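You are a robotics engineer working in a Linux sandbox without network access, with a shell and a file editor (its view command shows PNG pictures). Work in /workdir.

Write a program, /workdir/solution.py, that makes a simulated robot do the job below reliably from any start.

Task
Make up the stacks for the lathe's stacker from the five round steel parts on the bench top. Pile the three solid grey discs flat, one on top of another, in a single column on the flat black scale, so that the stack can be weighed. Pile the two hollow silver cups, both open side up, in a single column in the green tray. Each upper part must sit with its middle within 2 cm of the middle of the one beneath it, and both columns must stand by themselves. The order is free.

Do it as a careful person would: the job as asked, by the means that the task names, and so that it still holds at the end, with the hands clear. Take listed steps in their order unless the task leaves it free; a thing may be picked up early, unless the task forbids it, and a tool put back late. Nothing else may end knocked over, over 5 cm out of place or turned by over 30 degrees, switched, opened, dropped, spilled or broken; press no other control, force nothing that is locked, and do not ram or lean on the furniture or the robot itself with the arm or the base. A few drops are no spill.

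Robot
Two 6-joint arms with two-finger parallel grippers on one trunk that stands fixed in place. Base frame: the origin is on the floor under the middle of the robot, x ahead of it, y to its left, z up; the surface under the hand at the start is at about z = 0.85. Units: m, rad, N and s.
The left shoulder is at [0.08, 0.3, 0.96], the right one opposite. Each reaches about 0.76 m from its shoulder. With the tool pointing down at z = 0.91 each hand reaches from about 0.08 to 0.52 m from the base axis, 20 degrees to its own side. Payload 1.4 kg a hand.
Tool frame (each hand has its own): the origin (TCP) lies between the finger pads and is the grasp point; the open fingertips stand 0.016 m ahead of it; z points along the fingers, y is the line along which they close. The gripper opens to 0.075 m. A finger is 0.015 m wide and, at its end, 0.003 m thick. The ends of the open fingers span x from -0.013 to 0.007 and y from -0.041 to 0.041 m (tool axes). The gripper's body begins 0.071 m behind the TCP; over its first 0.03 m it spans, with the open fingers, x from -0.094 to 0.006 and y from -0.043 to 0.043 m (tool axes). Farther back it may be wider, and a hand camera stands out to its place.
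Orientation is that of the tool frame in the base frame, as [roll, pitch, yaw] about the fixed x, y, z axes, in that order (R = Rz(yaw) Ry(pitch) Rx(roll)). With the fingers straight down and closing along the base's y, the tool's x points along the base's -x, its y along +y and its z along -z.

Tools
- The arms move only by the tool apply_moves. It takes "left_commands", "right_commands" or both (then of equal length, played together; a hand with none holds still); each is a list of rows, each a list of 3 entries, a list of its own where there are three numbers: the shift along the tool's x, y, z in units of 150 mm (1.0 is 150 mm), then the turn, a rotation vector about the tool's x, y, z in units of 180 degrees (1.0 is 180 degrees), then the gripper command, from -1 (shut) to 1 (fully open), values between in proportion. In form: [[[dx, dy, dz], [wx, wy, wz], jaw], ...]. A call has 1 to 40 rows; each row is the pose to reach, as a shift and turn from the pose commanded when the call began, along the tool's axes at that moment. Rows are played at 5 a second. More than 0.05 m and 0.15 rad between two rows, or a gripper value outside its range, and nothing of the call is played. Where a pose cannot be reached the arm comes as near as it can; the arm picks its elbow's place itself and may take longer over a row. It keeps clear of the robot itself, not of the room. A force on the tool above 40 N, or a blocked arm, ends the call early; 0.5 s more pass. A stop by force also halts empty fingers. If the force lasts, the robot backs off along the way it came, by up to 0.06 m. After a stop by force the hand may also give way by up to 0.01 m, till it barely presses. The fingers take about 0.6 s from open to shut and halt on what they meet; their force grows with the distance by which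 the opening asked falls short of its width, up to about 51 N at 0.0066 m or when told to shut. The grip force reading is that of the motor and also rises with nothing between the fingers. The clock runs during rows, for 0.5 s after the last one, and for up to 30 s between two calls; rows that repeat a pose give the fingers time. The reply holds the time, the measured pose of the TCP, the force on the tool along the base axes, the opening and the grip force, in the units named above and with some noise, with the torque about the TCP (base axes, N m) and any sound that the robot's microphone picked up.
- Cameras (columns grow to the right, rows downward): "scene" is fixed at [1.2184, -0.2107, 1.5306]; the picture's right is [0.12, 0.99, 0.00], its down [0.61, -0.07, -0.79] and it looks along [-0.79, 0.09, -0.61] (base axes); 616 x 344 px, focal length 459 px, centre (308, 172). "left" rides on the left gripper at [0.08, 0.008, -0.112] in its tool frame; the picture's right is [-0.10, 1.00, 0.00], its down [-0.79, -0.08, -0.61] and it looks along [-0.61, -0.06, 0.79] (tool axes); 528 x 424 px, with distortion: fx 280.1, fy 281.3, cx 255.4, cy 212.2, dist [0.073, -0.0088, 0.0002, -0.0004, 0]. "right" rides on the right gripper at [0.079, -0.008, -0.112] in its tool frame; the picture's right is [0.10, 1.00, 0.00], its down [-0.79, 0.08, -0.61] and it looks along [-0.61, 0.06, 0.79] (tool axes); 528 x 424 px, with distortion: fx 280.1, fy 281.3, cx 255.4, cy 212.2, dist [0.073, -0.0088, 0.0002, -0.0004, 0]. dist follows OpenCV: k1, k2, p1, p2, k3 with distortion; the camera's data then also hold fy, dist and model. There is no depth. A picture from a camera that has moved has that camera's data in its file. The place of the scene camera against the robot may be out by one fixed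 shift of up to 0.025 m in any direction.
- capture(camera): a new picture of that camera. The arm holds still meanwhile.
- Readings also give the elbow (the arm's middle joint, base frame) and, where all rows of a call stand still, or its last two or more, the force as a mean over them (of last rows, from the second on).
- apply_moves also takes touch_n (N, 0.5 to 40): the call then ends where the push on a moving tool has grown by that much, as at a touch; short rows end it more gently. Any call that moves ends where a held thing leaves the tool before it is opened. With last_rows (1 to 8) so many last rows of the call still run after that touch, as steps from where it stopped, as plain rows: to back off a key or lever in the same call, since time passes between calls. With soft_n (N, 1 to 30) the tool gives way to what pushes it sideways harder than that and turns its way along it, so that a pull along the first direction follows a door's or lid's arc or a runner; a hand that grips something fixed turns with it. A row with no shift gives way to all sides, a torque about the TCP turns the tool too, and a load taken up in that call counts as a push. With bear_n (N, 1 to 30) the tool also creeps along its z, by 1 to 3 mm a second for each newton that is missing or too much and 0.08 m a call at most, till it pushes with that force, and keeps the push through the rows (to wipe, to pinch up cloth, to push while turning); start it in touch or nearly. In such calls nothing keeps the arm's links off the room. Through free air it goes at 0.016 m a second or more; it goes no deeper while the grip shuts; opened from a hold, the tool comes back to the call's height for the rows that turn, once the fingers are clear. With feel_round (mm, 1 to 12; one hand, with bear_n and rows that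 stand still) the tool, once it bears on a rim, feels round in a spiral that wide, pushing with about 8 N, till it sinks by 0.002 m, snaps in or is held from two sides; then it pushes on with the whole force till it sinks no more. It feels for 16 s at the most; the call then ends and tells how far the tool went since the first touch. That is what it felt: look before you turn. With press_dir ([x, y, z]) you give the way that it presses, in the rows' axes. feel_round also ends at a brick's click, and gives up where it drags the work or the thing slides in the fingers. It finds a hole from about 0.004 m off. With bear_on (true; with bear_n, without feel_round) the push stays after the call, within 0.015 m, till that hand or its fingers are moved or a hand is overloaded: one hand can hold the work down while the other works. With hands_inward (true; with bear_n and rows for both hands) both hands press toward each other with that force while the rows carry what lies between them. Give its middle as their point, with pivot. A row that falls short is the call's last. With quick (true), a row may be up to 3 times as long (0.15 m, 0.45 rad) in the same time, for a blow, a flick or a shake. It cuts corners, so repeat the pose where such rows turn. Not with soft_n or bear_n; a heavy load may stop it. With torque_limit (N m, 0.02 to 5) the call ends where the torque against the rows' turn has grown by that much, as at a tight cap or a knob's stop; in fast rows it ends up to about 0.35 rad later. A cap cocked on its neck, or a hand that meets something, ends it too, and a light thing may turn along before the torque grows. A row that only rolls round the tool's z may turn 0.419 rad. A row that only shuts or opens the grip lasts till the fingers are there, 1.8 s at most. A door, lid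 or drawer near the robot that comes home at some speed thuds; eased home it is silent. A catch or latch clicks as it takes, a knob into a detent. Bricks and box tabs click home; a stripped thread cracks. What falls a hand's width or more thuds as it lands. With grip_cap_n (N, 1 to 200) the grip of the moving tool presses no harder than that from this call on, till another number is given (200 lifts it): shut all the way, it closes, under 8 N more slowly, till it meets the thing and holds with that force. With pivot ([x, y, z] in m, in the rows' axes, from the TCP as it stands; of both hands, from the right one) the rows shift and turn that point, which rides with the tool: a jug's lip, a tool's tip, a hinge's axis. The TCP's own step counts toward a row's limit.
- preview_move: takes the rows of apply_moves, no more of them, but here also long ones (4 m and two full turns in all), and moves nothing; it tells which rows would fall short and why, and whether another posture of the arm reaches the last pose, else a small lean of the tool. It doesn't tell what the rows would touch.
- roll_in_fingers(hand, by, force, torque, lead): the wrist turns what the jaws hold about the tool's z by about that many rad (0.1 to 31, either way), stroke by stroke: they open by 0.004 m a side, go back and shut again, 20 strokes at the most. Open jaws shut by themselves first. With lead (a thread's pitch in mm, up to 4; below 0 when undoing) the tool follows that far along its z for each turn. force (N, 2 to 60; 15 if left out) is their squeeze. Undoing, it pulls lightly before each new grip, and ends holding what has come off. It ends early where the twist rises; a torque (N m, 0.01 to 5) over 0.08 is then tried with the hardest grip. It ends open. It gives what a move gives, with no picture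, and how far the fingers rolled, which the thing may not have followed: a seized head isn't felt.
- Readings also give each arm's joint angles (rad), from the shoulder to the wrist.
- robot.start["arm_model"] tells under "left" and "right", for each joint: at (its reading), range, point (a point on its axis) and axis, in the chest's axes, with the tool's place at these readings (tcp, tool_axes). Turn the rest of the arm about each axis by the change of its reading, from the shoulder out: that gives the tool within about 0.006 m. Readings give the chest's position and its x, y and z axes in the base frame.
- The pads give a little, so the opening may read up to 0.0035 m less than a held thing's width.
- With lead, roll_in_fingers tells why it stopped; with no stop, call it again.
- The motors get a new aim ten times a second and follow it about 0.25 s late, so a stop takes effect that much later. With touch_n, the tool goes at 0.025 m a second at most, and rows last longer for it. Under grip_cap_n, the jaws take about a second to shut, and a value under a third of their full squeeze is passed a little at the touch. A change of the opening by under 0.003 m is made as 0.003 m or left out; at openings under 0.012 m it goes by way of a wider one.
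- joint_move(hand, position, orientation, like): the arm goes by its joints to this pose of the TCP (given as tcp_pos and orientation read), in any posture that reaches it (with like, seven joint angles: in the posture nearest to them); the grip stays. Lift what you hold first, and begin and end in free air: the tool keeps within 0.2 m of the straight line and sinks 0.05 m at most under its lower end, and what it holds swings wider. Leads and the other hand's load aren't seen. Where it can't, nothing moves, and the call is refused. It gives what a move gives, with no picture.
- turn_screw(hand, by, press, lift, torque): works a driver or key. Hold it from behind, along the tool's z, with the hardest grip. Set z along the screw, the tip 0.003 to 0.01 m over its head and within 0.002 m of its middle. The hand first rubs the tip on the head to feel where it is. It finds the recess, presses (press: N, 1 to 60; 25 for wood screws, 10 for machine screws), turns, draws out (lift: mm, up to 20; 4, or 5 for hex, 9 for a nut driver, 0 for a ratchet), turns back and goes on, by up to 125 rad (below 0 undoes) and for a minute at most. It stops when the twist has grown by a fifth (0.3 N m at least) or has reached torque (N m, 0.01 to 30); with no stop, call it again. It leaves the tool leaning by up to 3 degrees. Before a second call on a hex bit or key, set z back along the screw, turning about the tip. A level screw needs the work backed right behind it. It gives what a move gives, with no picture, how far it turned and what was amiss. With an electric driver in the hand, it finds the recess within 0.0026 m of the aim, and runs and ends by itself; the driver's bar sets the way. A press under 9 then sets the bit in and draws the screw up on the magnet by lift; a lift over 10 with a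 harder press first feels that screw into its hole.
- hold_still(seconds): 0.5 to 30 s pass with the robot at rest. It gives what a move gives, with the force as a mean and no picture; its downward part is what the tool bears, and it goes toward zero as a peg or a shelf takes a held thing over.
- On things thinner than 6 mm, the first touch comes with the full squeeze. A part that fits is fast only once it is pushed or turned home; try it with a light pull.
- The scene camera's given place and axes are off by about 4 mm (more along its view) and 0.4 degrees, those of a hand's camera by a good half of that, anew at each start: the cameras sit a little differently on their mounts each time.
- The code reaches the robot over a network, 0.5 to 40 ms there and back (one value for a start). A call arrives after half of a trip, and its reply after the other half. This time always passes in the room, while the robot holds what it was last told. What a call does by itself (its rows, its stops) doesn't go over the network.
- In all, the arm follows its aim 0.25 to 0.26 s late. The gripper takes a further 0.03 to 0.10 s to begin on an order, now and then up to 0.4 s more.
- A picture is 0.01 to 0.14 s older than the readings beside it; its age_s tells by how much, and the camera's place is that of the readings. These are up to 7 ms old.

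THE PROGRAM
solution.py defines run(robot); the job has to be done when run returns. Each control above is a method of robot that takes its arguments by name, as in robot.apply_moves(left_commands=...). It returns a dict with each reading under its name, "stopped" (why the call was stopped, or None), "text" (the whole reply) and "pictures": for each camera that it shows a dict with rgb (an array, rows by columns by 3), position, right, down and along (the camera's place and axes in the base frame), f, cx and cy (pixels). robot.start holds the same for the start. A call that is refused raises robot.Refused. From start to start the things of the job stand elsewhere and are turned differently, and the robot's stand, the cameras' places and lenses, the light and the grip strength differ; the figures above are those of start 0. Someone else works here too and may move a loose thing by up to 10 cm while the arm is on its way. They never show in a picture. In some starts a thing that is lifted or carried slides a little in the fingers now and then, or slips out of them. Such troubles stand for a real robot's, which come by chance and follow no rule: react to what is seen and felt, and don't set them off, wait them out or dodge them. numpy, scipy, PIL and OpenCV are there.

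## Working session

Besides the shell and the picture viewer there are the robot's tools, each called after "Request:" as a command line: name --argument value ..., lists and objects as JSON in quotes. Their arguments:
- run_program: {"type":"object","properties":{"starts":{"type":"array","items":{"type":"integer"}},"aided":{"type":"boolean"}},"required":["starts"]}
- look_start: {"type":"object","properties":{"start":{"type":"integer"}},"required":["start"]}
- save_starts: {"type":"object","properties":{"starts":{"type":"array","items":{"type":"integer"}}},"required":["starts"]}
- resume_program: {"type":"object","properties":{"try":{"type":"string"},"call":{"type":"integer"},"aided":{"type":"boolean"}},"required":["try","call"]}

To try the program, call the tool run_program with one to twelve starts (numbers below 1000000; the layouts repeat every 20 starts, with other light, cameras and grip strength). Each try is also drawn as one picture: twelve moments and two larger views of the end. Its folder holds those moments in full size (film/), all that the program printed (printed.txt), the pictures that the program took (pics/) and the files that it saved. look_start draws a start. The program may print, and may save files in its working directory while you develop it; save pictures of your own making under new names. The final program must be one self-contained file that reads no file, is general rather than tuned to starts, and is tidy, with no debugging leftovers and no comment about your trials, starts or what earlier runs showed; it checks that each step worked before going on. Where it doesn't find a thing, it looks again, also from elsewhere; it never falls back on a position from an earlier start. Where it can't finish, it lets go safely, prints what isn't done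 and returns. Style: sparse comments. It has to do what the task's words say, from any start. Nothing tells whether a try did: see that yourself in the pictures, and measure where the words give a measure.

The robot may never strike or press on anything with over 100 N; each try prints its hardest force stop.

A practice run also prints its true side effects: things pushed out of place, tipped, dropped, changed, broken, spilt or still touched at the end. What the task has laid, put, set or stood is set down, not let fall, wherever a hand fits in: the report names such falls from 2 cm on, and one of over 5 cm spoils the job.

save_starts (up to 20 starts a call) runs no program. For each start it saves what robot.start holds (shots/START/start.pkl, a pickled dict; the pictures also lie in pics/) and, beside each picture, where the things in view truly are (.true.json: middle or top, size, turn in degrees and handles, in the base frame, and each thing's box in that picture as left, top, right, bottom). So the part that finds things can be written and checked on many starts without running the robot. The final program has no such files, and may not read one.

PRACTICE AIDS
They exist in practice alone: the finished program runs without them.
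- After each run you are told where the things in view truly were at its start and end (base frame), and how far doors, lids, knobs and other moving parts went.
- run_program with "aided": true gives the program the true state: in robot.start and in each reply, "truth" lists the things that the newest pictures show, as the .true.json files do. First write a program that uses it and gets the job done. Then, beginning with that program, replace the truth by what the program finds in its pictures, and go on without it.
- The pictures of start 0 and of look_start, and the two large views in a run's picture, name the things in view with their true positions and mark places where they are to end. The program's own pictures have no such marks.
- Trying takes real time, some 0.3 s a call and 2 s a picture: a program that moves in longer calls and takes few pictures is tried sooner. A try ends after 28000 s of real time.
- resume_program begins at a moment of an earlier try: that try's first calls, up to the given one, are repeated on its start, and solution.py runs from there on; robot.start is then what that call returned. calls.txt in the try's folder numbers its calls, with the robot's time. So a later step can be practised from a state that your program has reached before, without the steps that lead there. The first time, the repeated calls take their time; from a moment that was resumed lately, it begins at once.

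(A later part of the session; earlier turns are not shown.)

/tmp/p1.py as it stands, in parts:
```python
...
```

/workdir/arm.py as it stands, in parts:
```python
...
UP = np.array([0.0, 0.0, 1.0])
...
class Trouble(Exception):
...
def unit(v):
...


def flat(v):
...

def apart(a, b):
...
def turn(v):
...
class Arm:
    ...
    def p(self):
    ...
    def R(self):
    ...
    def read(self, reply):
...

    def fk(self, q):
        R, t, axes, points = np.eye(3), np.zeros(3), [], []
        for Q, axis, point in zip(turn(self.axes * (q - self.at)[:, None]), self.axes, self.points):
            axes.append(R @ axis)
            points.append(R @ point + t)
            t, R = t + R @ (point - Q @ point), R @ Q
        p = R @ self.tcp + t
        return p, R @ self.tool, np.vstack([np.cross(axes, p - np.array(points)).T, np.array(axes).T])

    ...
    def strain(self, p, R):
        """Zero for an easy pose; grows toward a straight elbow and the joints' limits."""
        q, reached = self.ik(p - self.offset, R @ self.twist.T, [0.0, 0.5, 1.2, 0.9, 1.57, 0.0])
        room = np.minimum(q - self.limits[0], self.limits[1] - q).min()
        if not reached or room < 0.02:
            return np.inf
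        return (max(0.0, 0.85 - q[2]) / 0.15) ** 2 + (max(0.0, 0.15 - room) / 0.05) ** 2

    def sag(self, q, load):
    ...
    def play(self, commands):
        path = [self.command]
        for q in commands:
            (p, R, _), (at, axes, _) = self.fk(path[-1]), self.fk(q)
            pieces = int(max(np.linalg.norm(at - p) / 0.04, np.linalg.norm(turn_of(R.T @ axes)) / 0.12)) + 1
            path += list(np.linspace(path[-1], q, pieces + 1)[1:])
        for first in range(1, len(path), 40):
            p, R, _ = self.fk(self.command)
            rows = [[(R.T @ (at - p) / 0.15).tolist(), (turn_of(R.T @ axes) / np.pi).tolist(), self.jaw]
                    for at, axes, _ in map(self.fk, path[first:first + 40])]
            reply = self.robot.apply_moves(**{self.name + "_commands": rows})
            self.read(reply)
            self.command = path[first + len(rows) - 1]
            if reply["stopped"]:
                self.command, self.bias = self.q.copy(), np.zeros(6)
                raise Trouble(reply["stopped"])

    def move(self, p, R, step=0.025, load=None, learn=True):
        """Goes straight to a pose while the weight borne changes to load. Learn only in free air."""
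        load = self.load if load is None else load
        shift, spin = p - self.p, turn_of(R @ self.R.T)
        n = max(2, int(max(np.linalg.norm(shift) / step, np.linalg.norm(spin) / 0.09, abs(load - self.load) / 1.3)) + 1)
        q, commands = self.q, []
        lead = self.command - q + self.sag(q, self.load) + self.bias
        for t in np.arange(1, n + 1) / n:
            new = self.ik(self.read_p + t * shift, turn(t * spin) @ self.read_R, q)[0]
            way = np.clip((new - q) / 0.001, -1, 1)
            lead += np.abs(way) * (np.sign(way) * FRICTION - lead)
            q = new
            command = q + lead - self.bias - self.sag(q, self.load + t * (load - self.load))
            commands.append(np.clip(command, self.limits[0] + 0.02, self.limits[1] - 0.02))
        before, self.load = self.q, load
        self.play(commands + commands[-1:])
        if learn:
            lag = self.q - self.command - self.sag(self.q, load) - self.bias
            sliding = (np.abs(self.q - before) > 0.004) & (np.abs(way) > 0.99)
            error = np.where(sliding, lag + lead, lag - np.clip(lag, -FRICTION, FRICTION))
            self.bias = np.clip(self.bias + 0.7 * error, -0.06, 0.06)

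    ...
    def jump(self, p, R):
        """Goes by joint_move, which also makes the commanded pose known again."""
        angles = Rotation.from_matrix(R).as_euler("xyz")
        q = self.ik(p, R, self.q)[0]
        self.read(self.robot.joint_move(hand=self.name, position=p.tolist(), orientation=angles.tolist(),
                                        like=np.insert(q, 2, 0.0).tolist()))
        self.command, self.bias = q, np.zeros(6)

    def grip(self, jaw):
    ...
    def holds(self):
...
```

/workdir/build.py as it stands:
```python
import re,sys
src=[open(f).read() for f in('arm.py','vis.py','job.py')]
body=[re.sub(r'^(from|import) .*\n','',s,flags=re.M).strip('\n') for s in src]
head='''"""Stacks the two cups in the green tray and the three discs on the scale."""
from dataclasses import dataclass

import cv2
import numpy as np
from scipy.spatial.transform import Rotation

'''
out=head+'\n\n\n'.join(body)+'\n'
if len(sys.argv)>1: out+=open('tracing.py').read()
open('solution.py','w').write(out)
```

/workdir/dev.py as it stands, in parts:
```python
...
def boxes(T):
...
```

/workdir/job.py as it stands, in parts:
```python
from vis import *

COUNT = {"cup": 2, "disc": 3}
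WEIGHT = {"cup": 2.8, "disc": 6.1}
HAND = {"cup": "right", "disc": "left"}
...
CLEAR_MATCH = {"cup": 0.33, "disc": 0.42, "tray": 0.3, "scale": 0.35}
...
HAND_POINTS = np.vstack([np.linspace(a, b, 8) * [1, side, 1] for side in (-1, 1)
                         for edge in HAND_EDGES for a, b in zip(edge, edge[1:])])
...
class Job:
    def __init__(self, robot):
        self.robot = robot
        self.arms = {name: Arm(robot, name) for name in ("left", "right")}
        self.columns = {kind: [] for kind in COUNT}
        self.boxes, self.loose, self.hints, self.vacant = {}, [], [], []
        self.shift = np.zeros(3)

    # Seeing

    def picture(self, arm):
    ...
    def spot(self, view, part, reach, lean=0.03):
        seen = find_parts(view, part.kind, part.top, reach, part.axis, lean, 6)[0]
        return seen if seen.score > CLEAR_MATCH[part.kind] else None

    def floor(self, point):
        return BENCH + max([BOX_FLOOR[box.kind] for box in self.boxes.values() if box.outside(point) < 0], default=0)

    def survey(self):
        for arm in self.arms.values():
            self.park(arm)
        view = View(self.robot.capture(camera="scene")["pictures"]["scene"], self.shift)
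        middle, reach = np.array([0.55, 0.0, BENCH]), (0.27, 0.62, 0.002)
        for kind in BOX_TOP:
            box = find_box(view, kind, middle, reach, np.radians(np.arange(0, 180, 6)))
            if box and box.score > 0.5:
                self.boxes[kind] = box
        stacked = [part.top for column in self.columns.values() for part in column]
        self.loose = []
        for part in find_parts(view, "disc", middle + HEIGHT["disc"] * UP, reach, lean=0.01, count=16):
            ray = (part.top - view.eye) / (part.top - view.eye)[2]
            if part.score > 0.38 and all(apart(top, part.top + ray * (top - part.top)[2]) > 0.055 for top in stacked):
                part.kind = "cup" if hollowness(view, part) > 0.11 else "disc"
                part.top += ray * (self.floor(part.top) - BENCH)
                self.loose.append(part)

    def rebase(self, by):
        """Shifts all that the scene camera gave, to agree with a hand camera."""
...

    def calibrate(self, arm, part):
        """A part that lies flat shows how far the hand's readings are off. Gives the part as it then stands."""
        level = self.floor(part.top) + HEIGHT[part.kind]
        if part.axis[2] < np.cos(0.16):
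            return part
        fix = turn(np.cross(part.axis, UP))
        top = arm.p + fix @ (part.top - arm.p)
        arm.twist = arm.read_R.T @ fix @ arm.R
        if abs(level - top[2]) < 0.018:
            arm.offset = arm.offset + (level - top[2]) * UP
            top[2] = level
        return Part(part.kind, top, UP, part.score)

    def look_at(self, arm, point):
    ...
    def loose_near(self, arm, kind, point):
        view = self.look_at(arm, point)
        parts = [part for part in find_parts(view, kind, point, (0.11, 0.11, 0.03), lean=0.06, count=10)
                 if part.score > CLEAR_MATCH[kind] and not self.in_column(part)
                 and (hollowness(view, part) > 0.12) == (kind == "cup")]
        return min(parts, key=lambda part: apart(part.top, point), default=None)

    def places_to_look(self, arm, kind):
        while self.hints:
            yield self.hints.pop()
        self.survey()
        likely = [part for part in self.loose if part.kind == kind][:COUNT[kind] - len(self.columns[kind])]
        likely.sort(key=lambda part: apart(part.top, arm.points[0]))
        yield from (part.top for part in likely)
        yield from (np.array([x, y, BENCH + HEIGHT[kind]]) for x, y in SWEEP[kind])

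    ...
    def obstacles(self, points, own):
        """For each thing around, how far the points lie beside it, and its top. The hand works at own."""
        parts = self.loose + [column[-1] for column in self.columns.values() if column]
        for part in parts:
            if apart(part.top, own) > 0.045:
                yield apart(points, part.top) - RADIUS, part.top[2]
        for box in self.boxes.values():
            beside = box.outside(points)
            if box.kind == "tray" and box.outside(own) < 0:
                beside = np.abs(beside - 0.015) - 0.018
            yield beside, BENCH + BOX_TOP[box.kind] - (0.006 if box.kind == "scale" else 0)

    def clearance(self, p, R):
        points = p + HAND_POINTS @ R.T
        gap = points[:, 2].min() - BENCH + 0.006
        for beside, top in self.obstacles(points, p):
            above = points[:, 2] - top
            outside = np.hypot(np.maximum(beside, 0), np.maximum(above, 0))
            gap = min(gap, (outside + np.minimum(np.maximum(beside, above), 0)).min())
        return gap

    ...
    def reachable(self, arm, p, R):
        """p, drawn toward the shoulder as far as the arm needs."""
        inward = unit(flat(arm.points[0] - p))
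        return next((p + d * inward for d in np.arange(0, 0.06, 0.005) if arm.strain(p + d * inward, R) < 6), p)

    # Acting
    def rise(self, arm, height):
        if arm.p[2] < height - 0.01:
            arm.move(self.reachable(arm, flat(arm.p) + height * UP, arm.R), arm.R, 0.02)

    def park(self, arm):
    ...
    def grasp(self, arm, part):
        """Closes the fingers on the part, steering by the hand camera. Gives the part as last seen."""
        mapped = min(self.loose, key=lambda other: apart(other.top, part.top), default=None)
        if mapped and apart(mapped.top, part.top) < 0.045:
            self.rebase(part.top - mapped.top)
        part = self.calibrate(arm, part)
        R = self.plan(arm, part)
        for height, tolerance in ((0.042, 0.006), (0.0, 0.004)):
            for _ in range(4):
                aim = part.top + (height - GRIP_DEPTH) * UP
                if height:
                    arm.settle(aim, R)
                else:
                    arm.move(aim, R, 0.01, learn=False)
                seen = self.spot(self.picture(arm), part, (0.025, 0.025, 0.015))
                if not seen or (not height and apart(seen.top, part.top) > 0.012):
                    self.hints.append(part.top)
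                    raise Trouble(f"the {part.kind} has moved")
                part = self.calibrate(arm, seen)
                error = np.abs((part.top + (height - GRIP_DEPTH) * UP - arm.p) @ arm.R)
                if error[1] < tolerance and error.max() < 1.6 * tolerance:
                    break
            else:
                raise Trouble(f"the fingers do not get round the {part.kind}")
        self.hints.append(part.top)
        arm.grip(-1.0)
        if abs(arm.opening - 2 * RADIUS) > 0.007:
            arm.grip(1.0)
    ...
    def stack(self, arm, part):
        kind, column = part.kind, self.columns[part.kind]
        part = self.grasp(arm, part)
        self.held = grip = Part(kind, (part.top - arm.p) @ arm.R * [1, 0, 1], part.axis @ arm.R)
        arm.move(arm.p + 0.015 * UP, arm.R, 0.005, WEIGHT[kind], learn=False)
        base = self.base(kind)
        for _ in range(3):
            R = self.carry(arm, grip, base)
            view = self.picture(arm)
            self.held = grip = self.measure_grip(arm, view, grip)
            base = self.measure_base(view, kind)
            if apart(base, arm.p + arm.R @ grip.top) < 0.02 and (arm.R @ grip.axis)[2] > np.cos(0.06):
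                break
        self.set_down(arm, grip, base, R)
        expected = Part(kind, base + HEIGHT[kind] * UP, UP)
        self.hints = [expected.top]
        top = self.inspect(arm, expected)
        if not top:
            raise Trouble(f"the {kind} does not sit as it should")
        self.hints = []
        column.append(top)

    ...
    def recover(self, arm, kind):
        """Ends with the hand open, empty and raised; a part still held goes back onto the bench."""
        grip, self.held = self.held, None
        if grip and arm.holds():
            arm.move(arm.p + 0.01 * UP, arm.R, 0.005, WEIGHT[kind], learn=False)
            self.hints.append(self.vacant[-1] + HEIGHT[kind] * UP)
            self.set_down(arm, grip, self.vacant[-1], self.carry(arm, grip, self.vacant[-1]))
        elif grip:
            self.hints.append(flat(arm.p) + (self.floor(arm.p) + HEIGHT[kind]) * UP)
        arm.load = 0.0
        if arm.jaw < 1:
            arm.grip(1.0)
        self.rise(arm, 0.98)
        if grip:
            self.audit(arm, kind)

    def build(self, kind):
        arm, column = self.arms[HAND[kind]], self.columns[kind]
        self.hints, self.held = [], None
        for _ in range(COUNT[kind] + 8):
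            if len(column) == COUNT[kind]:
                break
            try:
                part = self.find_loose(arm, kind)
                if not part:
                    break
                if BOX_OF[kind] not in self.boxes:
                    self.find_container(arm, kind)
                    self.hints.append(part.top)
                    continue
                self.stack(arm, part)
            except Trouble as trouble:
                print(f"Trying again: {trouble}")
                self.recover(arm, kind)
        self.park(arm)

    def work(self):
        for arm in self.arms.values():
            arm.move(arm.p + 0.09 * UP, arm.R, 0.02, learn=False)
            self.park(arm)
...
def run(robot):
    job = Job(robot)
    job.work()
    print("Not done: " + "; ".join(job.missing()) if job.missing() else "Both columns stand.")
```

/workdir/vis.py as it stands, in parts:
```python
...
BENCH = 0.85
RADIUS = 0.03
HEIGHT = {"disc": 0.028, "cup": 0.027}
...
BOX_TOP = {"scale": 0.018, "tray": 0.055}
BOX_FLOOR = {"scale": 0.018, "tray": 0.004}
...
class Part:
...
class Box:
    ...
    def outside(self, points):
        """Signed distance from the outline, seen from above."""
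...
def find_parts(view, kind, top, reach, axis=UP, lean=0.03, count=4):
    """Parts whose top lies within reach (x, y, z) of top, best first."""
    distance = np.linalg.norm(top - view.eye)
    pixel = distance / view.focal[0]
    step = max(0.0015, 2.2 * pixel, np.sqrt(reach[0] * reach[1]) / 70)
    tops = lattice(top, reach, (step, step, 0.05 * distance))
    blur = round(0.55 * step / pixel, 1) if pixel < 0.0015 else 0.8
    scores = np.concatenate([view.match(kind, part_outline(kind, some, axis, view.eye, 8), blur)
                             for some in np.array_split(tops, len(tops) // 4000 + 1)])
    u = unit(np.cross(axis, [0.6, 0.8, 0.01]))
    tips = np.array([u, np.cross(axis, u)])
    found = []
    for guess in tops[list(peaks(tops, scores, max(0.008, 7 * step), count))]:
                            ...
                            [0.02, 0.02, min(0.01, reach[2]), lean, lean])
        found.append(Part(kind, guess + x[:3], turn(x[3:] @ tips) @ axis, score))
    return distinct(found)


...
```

Request:
resume_program --try "006_start20" --call 143

```text
start 20: the program ran to its end; ended at 227 s after 14 calls; force stops 1, the hardest at 40 N; side effects: billet a9 is still touched; picture: runs/011_start20/film.png
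truly, at the start (base frame, m): steel billet middle [0.572, 0.166, 0.864], turned -173.0 degrees; parts scale pan top [0.548, 0.02, 0.868], turned -90.0 degrees; steel billet middle [0.686, 0.159, 0.864], turned -104.0 degrees; steel billet middle [0.439, 0.261, 0.864], turned -125.0 degrees; turned bearing cup middle [0.499, -0.168, 0.863], turned 110.0 degrees; pass tray top [0.621, -0.403, 0.854], turned -91.0 degrees; turned bearing cup middle [0.673, -0.139, 0.863], turned 62.0 degrees; pass tray middle [0.621, -0.403, 0.877], turned -91.0 degrees; left bench drawer middle [0.582, -0.524, 0.713], slid to 0.0 (shut 0.0, open 0.38); parts scale middle [0.53, 0.02, 0.859], turned -90.0 degrees
truly, at the end (base frame, m): steel billet middle [0.533, 0.02, 0.882], turned -151.0 degrees; parts scale pan top [0.548, 0.02, 0.868], turned -90.0 degrees; steel billet middle [0.532, 0.02, 0.91], turned 170.0 degrees; steel billet middle [0.671, 0.163, 0.864], turned -107.0 degrees; turned bearing cup middle [0.62, -0.4, 0.867], turned 99.0 degrees; turned bearing cup middle [0.619, -0.4, 0.894], turned 36.0 degrees; parts scale middle [0.53, 0.02, 0.859], turned -90.0 degrees; parts scale tare button middle [0.444, -0.035, 0.869], slid to -0.0 (shut 0.0, open 0.002); pass tray middle [0.621, -0.403, 0.877], turned -91.0 degrees
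truly, parts that move: left bench drawer slides from 0 (shut) to 380 (open) mm: 0 at the start, 0 to 0 on the way, 0 at the end; parts scale tare button slides from 0 (shut) to 2 (open) mm: -0 at the start, -0 to -0 on the way, -0 at the end
start [0.6562, 0.1585, 0.9087] [0.5, -0.5, -5.3] stopped in row 4 (left hand): the arm was blocked; the commanded pose is now the measured one
still [0.6558, 0.1583, 0.9082] [0.1, 0.3, -3.6] None
jump [0.641 0.162 0.892]
still [0.6408, 0.1621, 0.8919] [-3.2, 1.1, -3.8] None
lift [0.635 0.164 0.908] r 0.591 gap 68 q2 1.3
in [0.586 0.174 0.97 ] r 0.541 gap 54 q2 1.45
out [0.684 0.152 0.92 ] r 0.641 gap 53 q2 0.83
down [0.68  0.152 0.889] r 0.638 gap 10 q2 0.89
lift [0.662 0.157 0.908] r 0.619 gap 71 q2 1.06
in [0.585 0.175 0.971] r 0.54 gap 53 q2 1.46
out [0.684 0.152 0.891] r 0.641 gap 67 q2 0.71
down [0.714 0.144 0.938] r 0.672 gap 23 q2 0.37
lift [0.692 0.151 0.898] r 0.649 gap 83 q2 0.64
in [0.587 0.174 0.966] r 0.542 gap 60 q2 1.45
stopped in row 22 (left hand): the force on the tool passed its limit at 40 N (the readings are from after the stop); the commanded pose is now the measured one
```

```bash
cd /workdir && python - <<'E'
import re
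def sub(f,a,b):
    s=open(f).read(); assert s.count(a)==1,(f,a,s.count(a)); open(f,'w').write(s.replace(a,b))

# arm
sub('arm.py','''        """Zero for an easy pose; grows toward a straight elbow and the joints' limits."""''',
'''        """Zero for an easy pose; grows toward a straight elbow, the joints' limits and a load held far out."""''')
sub('arm.py','''        return (max(0.0, 0.85 - q[2]) / 0.15) ** 2 + (max(0.0, 0.15 - room) / 0.05) ** 2
''','''        excess = np.array([(0.85 - q[2]) / 0.15, (0.15 - room) / 0.05, (self.load * apart(p, self.points[1]) - 3.2) / 0.1])
        return np.sum(np.maximum(excess, 0) ** 2)
''')
sub('arm.py','''            reply = self.robot.apply_moves(**{self.name + "_commands": rows})
            self.read(reply)
            self.command = path[first + len(rows) - 1]
            if reply["stopped"]:
                self.command, self.bias = self.q.copy(), np.zeros(6)
                raise Trouble(reply["stopped"])
''','''            stopped = self.call(self.robot.apply_moves, **{self.name + "_commands": rows})
            self.command = path[first + len(rows) - 1]
            if stopped:
                self.load = self.load if self.holds() else 0.0
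                self.command = self.q - self.sag(self.q, self.load)
                self.jump(*self.fk(self.command)[:2])
                raise Trouble(stopped)
''')
sub('arm.py','''    def fk(self, q):''','''    def call(self, control, **arguments):
        try:
            reply = control(**arguments)
        except self.robot.Refused as refusal:
            raise Trouble(str(refusal))
        self.read(reply)
        return reply["stopped"]

    def fk(self, q):''')
sub('arm.py','''        self.read(self.robot.joint_move(hand=self.name, position=p.tolist(), orientation=angles.tolist(),
                                        like=np.insert(q, 2, 0.0).tolist()))
''','''        self.call(self.robot.joint_move, hand=self.name, position=p.tolist(), orientation=angles.tolist(),
                  like=np.insert(q, 2, 0.0).tolist())
''')
sub('arm.py','''        if learn:
''','''        if learn and self.q[2] > 0.65:
''')

# vis
sub('vis.py','''        found.append(Part(kind, guess + x[:3], turn(x[3:] @ tips) @ axis, score))
''','''        if np.all(np.abs(guess + x[:3] - top) < np.add(reach, 0.01)):
            found.append(Part(kind, guess + x[:3], turn(x[3:] @ tips) @ axis, score))
''')

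# job
sub('job.py','''        self.shift = np.zeros(3)

''','''        self.shift, self.held = np.zeros(3), None

''')
sub('job.py','''        seen = find_parts(view, part.kind, part.top, reach, part.axis, lean, 6)[0]
        return seen if seen.score > CLEAR_MATCH[part.kind] else None
''','''        found = find_parts(view, part.kind, part.top, reach, part.axis, lean, 6)
        return next((seen for seen in found if seen.score > CLEAR_MATCH[part.kind]), None)
''')
sub('job.py','''        return BENCH + max([BOX_FLOOR[box.kind] for box in self.boxes.values() if box.outside(point) < 0], default=0)
''','''        levels = [BENCH + BOX_FLOOR[box.kind] for box in self.boxes.values() if box.outside(point) < 0]
        levels += [part.top[2] for column in self.columns.values() for part in column if apart(part.top, point) < RADIUS]
        return max(levels, default=BENCH)
''')
sub('job.py','''                part.top += ray * (self.floor(part.top) - BENCH)
                self.loose.append(part)
''','''                part.top += ray * (self.floor(part.top) - BENCH)
                if all(abs(box.outside(part.top)) > 0.022 for box in self.boxes.values()):
                    self.loose.append(part)
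''')
sub('job.py','''    def calibrate(self, arm, part):
        """A part that lies flat shows how far the hand's readings are off. Gives the part as it then stands."""
        level = self.floor(part.top) + HEIGHT[part.kind]
        if part.axis[2] < np.cos(0.16):
            return part
        fix = turn(np.cross(part.axis, UP))
        top = arm.p + fix @ (part.top - arm.p)
        arm.twist = arm.read_R.T @ fix @ arm.R
        if abs(level - top[2]) < 0.018:
            arm.offset = arm.offset + (level - top[2]) * UP
            top[2] = level
        return Part(part.kind, top, UP, part.score)
''','''    def calibrate(self, arm, view, part):
        """A part that lies flat shows how far the hand's readings are off. Gives the part as it then stands."""
        if part.axis[2] < np.cos(0.16):
            return part
        fix = turn(np.cross(part.axis, UP))
        eye, top = arm.p + (np.array([view.eye, part.top]) - arm.p) @ fix.T
        arm.twist = arm.read_R.T @ fix @ arm.R
        short = self.floor(top) + HEIGHT[part.kind] - top[2]
        if np.linalg.norm(top - arm.p) > 0.09:
            # From afar, the distance is less sure than the height of the hand.
            top += (top - eye) / (top - eye)[2] * (short if short > -0.012 else 0)
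        elif abs(short) < 0.018:
            arm.offset, top = arm.offset + short * UP, top + short * UP
        return Part(part.kind, top, UP, part.score)
''')
sub('job.py','''        return min(parts, key=lambda part: apart(part.top, point), default=None)
''','''        return self.calibrate(arm, view, min(parts, key=lambda part: apart(part.top, point))) if parts else None
''')
sub('job.py','''        likely.sort(key=lambda part: apart(part.top, arm.points[0]))
        yield from (part.top for part in likely)
''','''        yield from sorted((part.top for part in likely), key=lambda top: apart(top, arm.points[0]))
        yield from [part.top for part in self.loose
                    if not any(part is other for other in likely) and apart(part.top, arm.points[0]) < 0.68]
''')
sub('job.py','''            yield beside, BENCH + BOX_TOP[box.kind] - (0.006 if box.kind == "scale" else 0)
''','''            yield beside, BENCH + BOX_TOP[box.kind]
''')
sub('job.py','''        points = p + HAND_POINTS @ R.T
        gap = points[:, 2].min() - BENCH + 0.006
''','''        points = p + HAND_POINTS @ R.T + 0.008 * (HAND_POINTS[:, 2:] > -0.03) * UP
        gap = points[:, 2].min() - BENCH
''')
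sub('job.py','''        return next((p + d * inward for d in np.arange(0, 0.06, 0.005) if arm.strain(p + d * inward, R) < 6), p)
''','''        return next((p + d * inward for d in np.arange(0, 0.18, 0.005) if arm.strain(p + d * inward, R) < 2.5), p)
''')
sub('job.py','''            arm.move(self.reachable(arm, flat(arm.p) + height * UP, arm.R), arm.R, 0.02)
''','''            arm.move(self.reachable(arm, flat(arm.p) + height * UP, arm.R), arm.R, 0.012 if arm.load else 0.02)

    def lift(self, arm, kind):
        """Takes up the weight. Far out, the arm only manages that while it draws in."""
        outward = flat(arm.p - arm.points[1])
        draw = np.clip(np.linalg.norm(outward) - 3.3 / WEIGHT[kind], 0, 0.025)
        arm.move(arm.p + 0.017 * UP - draw * unit(outward), arm.R, 0.006, WEIGHT[kind], learn=False)
''')
sub('job.py','''        if mapped and apart(mapped.top, part.top) < 0.045:
            self.rebase(part.top - mapped.top)
        part = self.calibrate(arm, part)
''','''        if mapped and apart(mapped.top - self.shift, part.top) < 0.04:
            self.rebase(part.top - mapped.top)
''')
sub('job.py','''        for height, tolerance in ((0.042, 0.006), (0.0, 0.004)):
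''','''        for height, tolerance, reach in ((0.042, 0.006, 0.025), (0.0, 0.004, 0.008)):
''')
sub('job.py','''                seen = self.spot(self.picture(arm), part, (0.025, 0.025, 0.015))
''','''                view = self.picture(arm)
                seen = self.spot(view, part, (reach, reach, reach))
''')
sub('job.py','''                part = self.calibrate(arm, seen)
''','''                part = self.calibrate(arm, view, seen)
''')
sub('job.py','''        arm.move(arm.p + 0.015 * UP, arm.R, 0.005, WEIGHT[kind], learn=False)
        base''','''        self.lift(arm, kind)
        base''')
sub('job.py','''            arm.move(arm.p + 0.01 * UP, arm.R, 0.005, WEIGHT[kind], learn=False)
''','''            self.lift(arm, kind)
''')
sub('job.py','''    def build(self, kind):
        arm, column = self.arms[HAND[kind]], self.columns[kind]
        self.hints, self.held = [], None
''','''    def let_go(self, arm):
        if arm.holds():
            arm.move(flat(arm.p) + (self.floor(arm.p) + 0.02) * UP, arm.R, 0.006, 0.0, learn=False)
        arm.load = 0.0
        arm.grip(1.0)
        self.rise(arm, 0.98)

    def build(self, kind):
        arm, column = self.arms[HAND[kind]], self.columns[kind]
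        self.hints = []
''')
sub('job.py','''                self.recover(arm, kind)
        self.park(arm)
''','''                try:
                    self.recover(arm, kind)
                except Trouble:
                    self.let_go(arm)
        self.park(arm)
''')
sub('job.py','''    job.work()
''','''    try:
        job.work()
    except Trouble as trouble:
        print(f"Giving up: {trouble}")
        for arm in job.arms.values():
            with suppress(Trouble):
                job.let_go(arm)
''')
sub('job.py','from vis import *\n','from contextlib import suppress\nfrom vis import *\n')
sub('build.py','from dataclasses import dataclass\n','from contextlib import suppress\nfrom dataclasses import dataclass\n')
E
python /tmp/p1.py; python build.py dev; python -c "import solution"
```

```text
s0 c34(0,0) 14/18 | c46(0,0) 15/20 | d30(0,0) 16/16 | d34(0,0) 16/44 | d50(0,0) 17/73 3.8
s2 c34(0,0) 14/9 | c38(0,0) 15/26 | d30(0,0) 16/16 | d34(-0,0) 16/44 | d38(0,0) 16/72 3.5
s3 c22(0,0) 14/19 | c22(0,0) 14/39 | d22(0,0) 16/16 | d26(0,0) 16/44 | d34(0,0) 16/72 1.9
s4 c22(0,0) 14/19 | c42(0,0) 15/16 | d22(0,0) 16/16 | d30(15,0) 16/44 | d30(0,0) 16/72 1.2
s5 c22(0,0) 14/19 | c38(0,0) 15/26 | d30(0,0) 16/16 | d34(-0,0) 16/44 | d54(0,0) 11/67 2.1
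s6 c30(0,0) 14/18 | c38(0,0) 15/26 | d26(0,0) 16/16 | d30(0,0) 16/44 | d38(0,0) 16/72 2.1
s7 c22(0,0) 14/19 | c50(0,-60) 16/16 | d30(0,-0) 16/16 | d34(0,-0) 16/44 | d46(0,-0) 17/73 3.2
s8 c38(-0,-30) 15/11 | c42(0,0) 15/16 | d30(0,-0) 16/16 | d34(0,-0) 16/44 | d38(0,-0) 16/72 2.7
s9 c30(0,0) 14/18 | c42(0,0) 15/16 | d22(0,-0) 16/16 | d26(0,-0) 16/44 | d30(0,-0) 16/72 2.6
s10 c22(0,0) 14/19 | c42(0,0) 15/16 | d30(0,0) 16/16 | d34(0,0) 16/44 | d50(0,0) 17/73 3.4
s11 c22(0,0) 14/19 | c30(0,0) 14/36 | d22(0,0) 16/16 | d26(0,0) 16/44 | d42(0,0) 16/72 1.8
s12 c26(15,0) 14/19 | c46(0,-15) 15/17 | d22(0,0) 16/16 | d26(0,0) 16/44 | d38(0,0) 16/72 2.1
s13 c22(0,0) 14/19 | c34(0,0) 14/35 | d22(0,0) 16/16 | d22(0,0) 16/44 | d38(0,0) 16/72 1.8
s14 c26(15,0) 14/19 | c42(0,0) 15/16 | d22(0,0) 16/16 | d26(0,0) 16/44 | d50(0,0) 17/73 2.2
s15 c22(0,0) 14/19 | c42(0,0) 15/16 | d22(-30,0) 16/16 | d30(0,0) 14/44 | d22(-0,0) 16/72 1.2
s16 c22(0,-0) 14/19 | c42(15,-0) 15/16 | d22(0,0) 16/16 | d22(0,0) 16/44 | d42(0,0) 16/72 1.9
s17 c34(0,0) 14/9 | c42(0,0) 15/16 | d26(-0,0) 16/16 | d26(0,0) 16/44 | d34(0,0) 16/72 2.2
s18 c14(30,-0) 14/19 | c26(45,-0) 14/46 | d22(0,0) 16/16 | d30(0,0) 16/44 | d30(0,0) 16/72 1.4
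s19 c22(0,0) 14/19 | c38(0,0) 15/34 | d30(-0,0) 15/16 | d30(0,0) 16/44 | d50(0,0) 17/73 1.9
```

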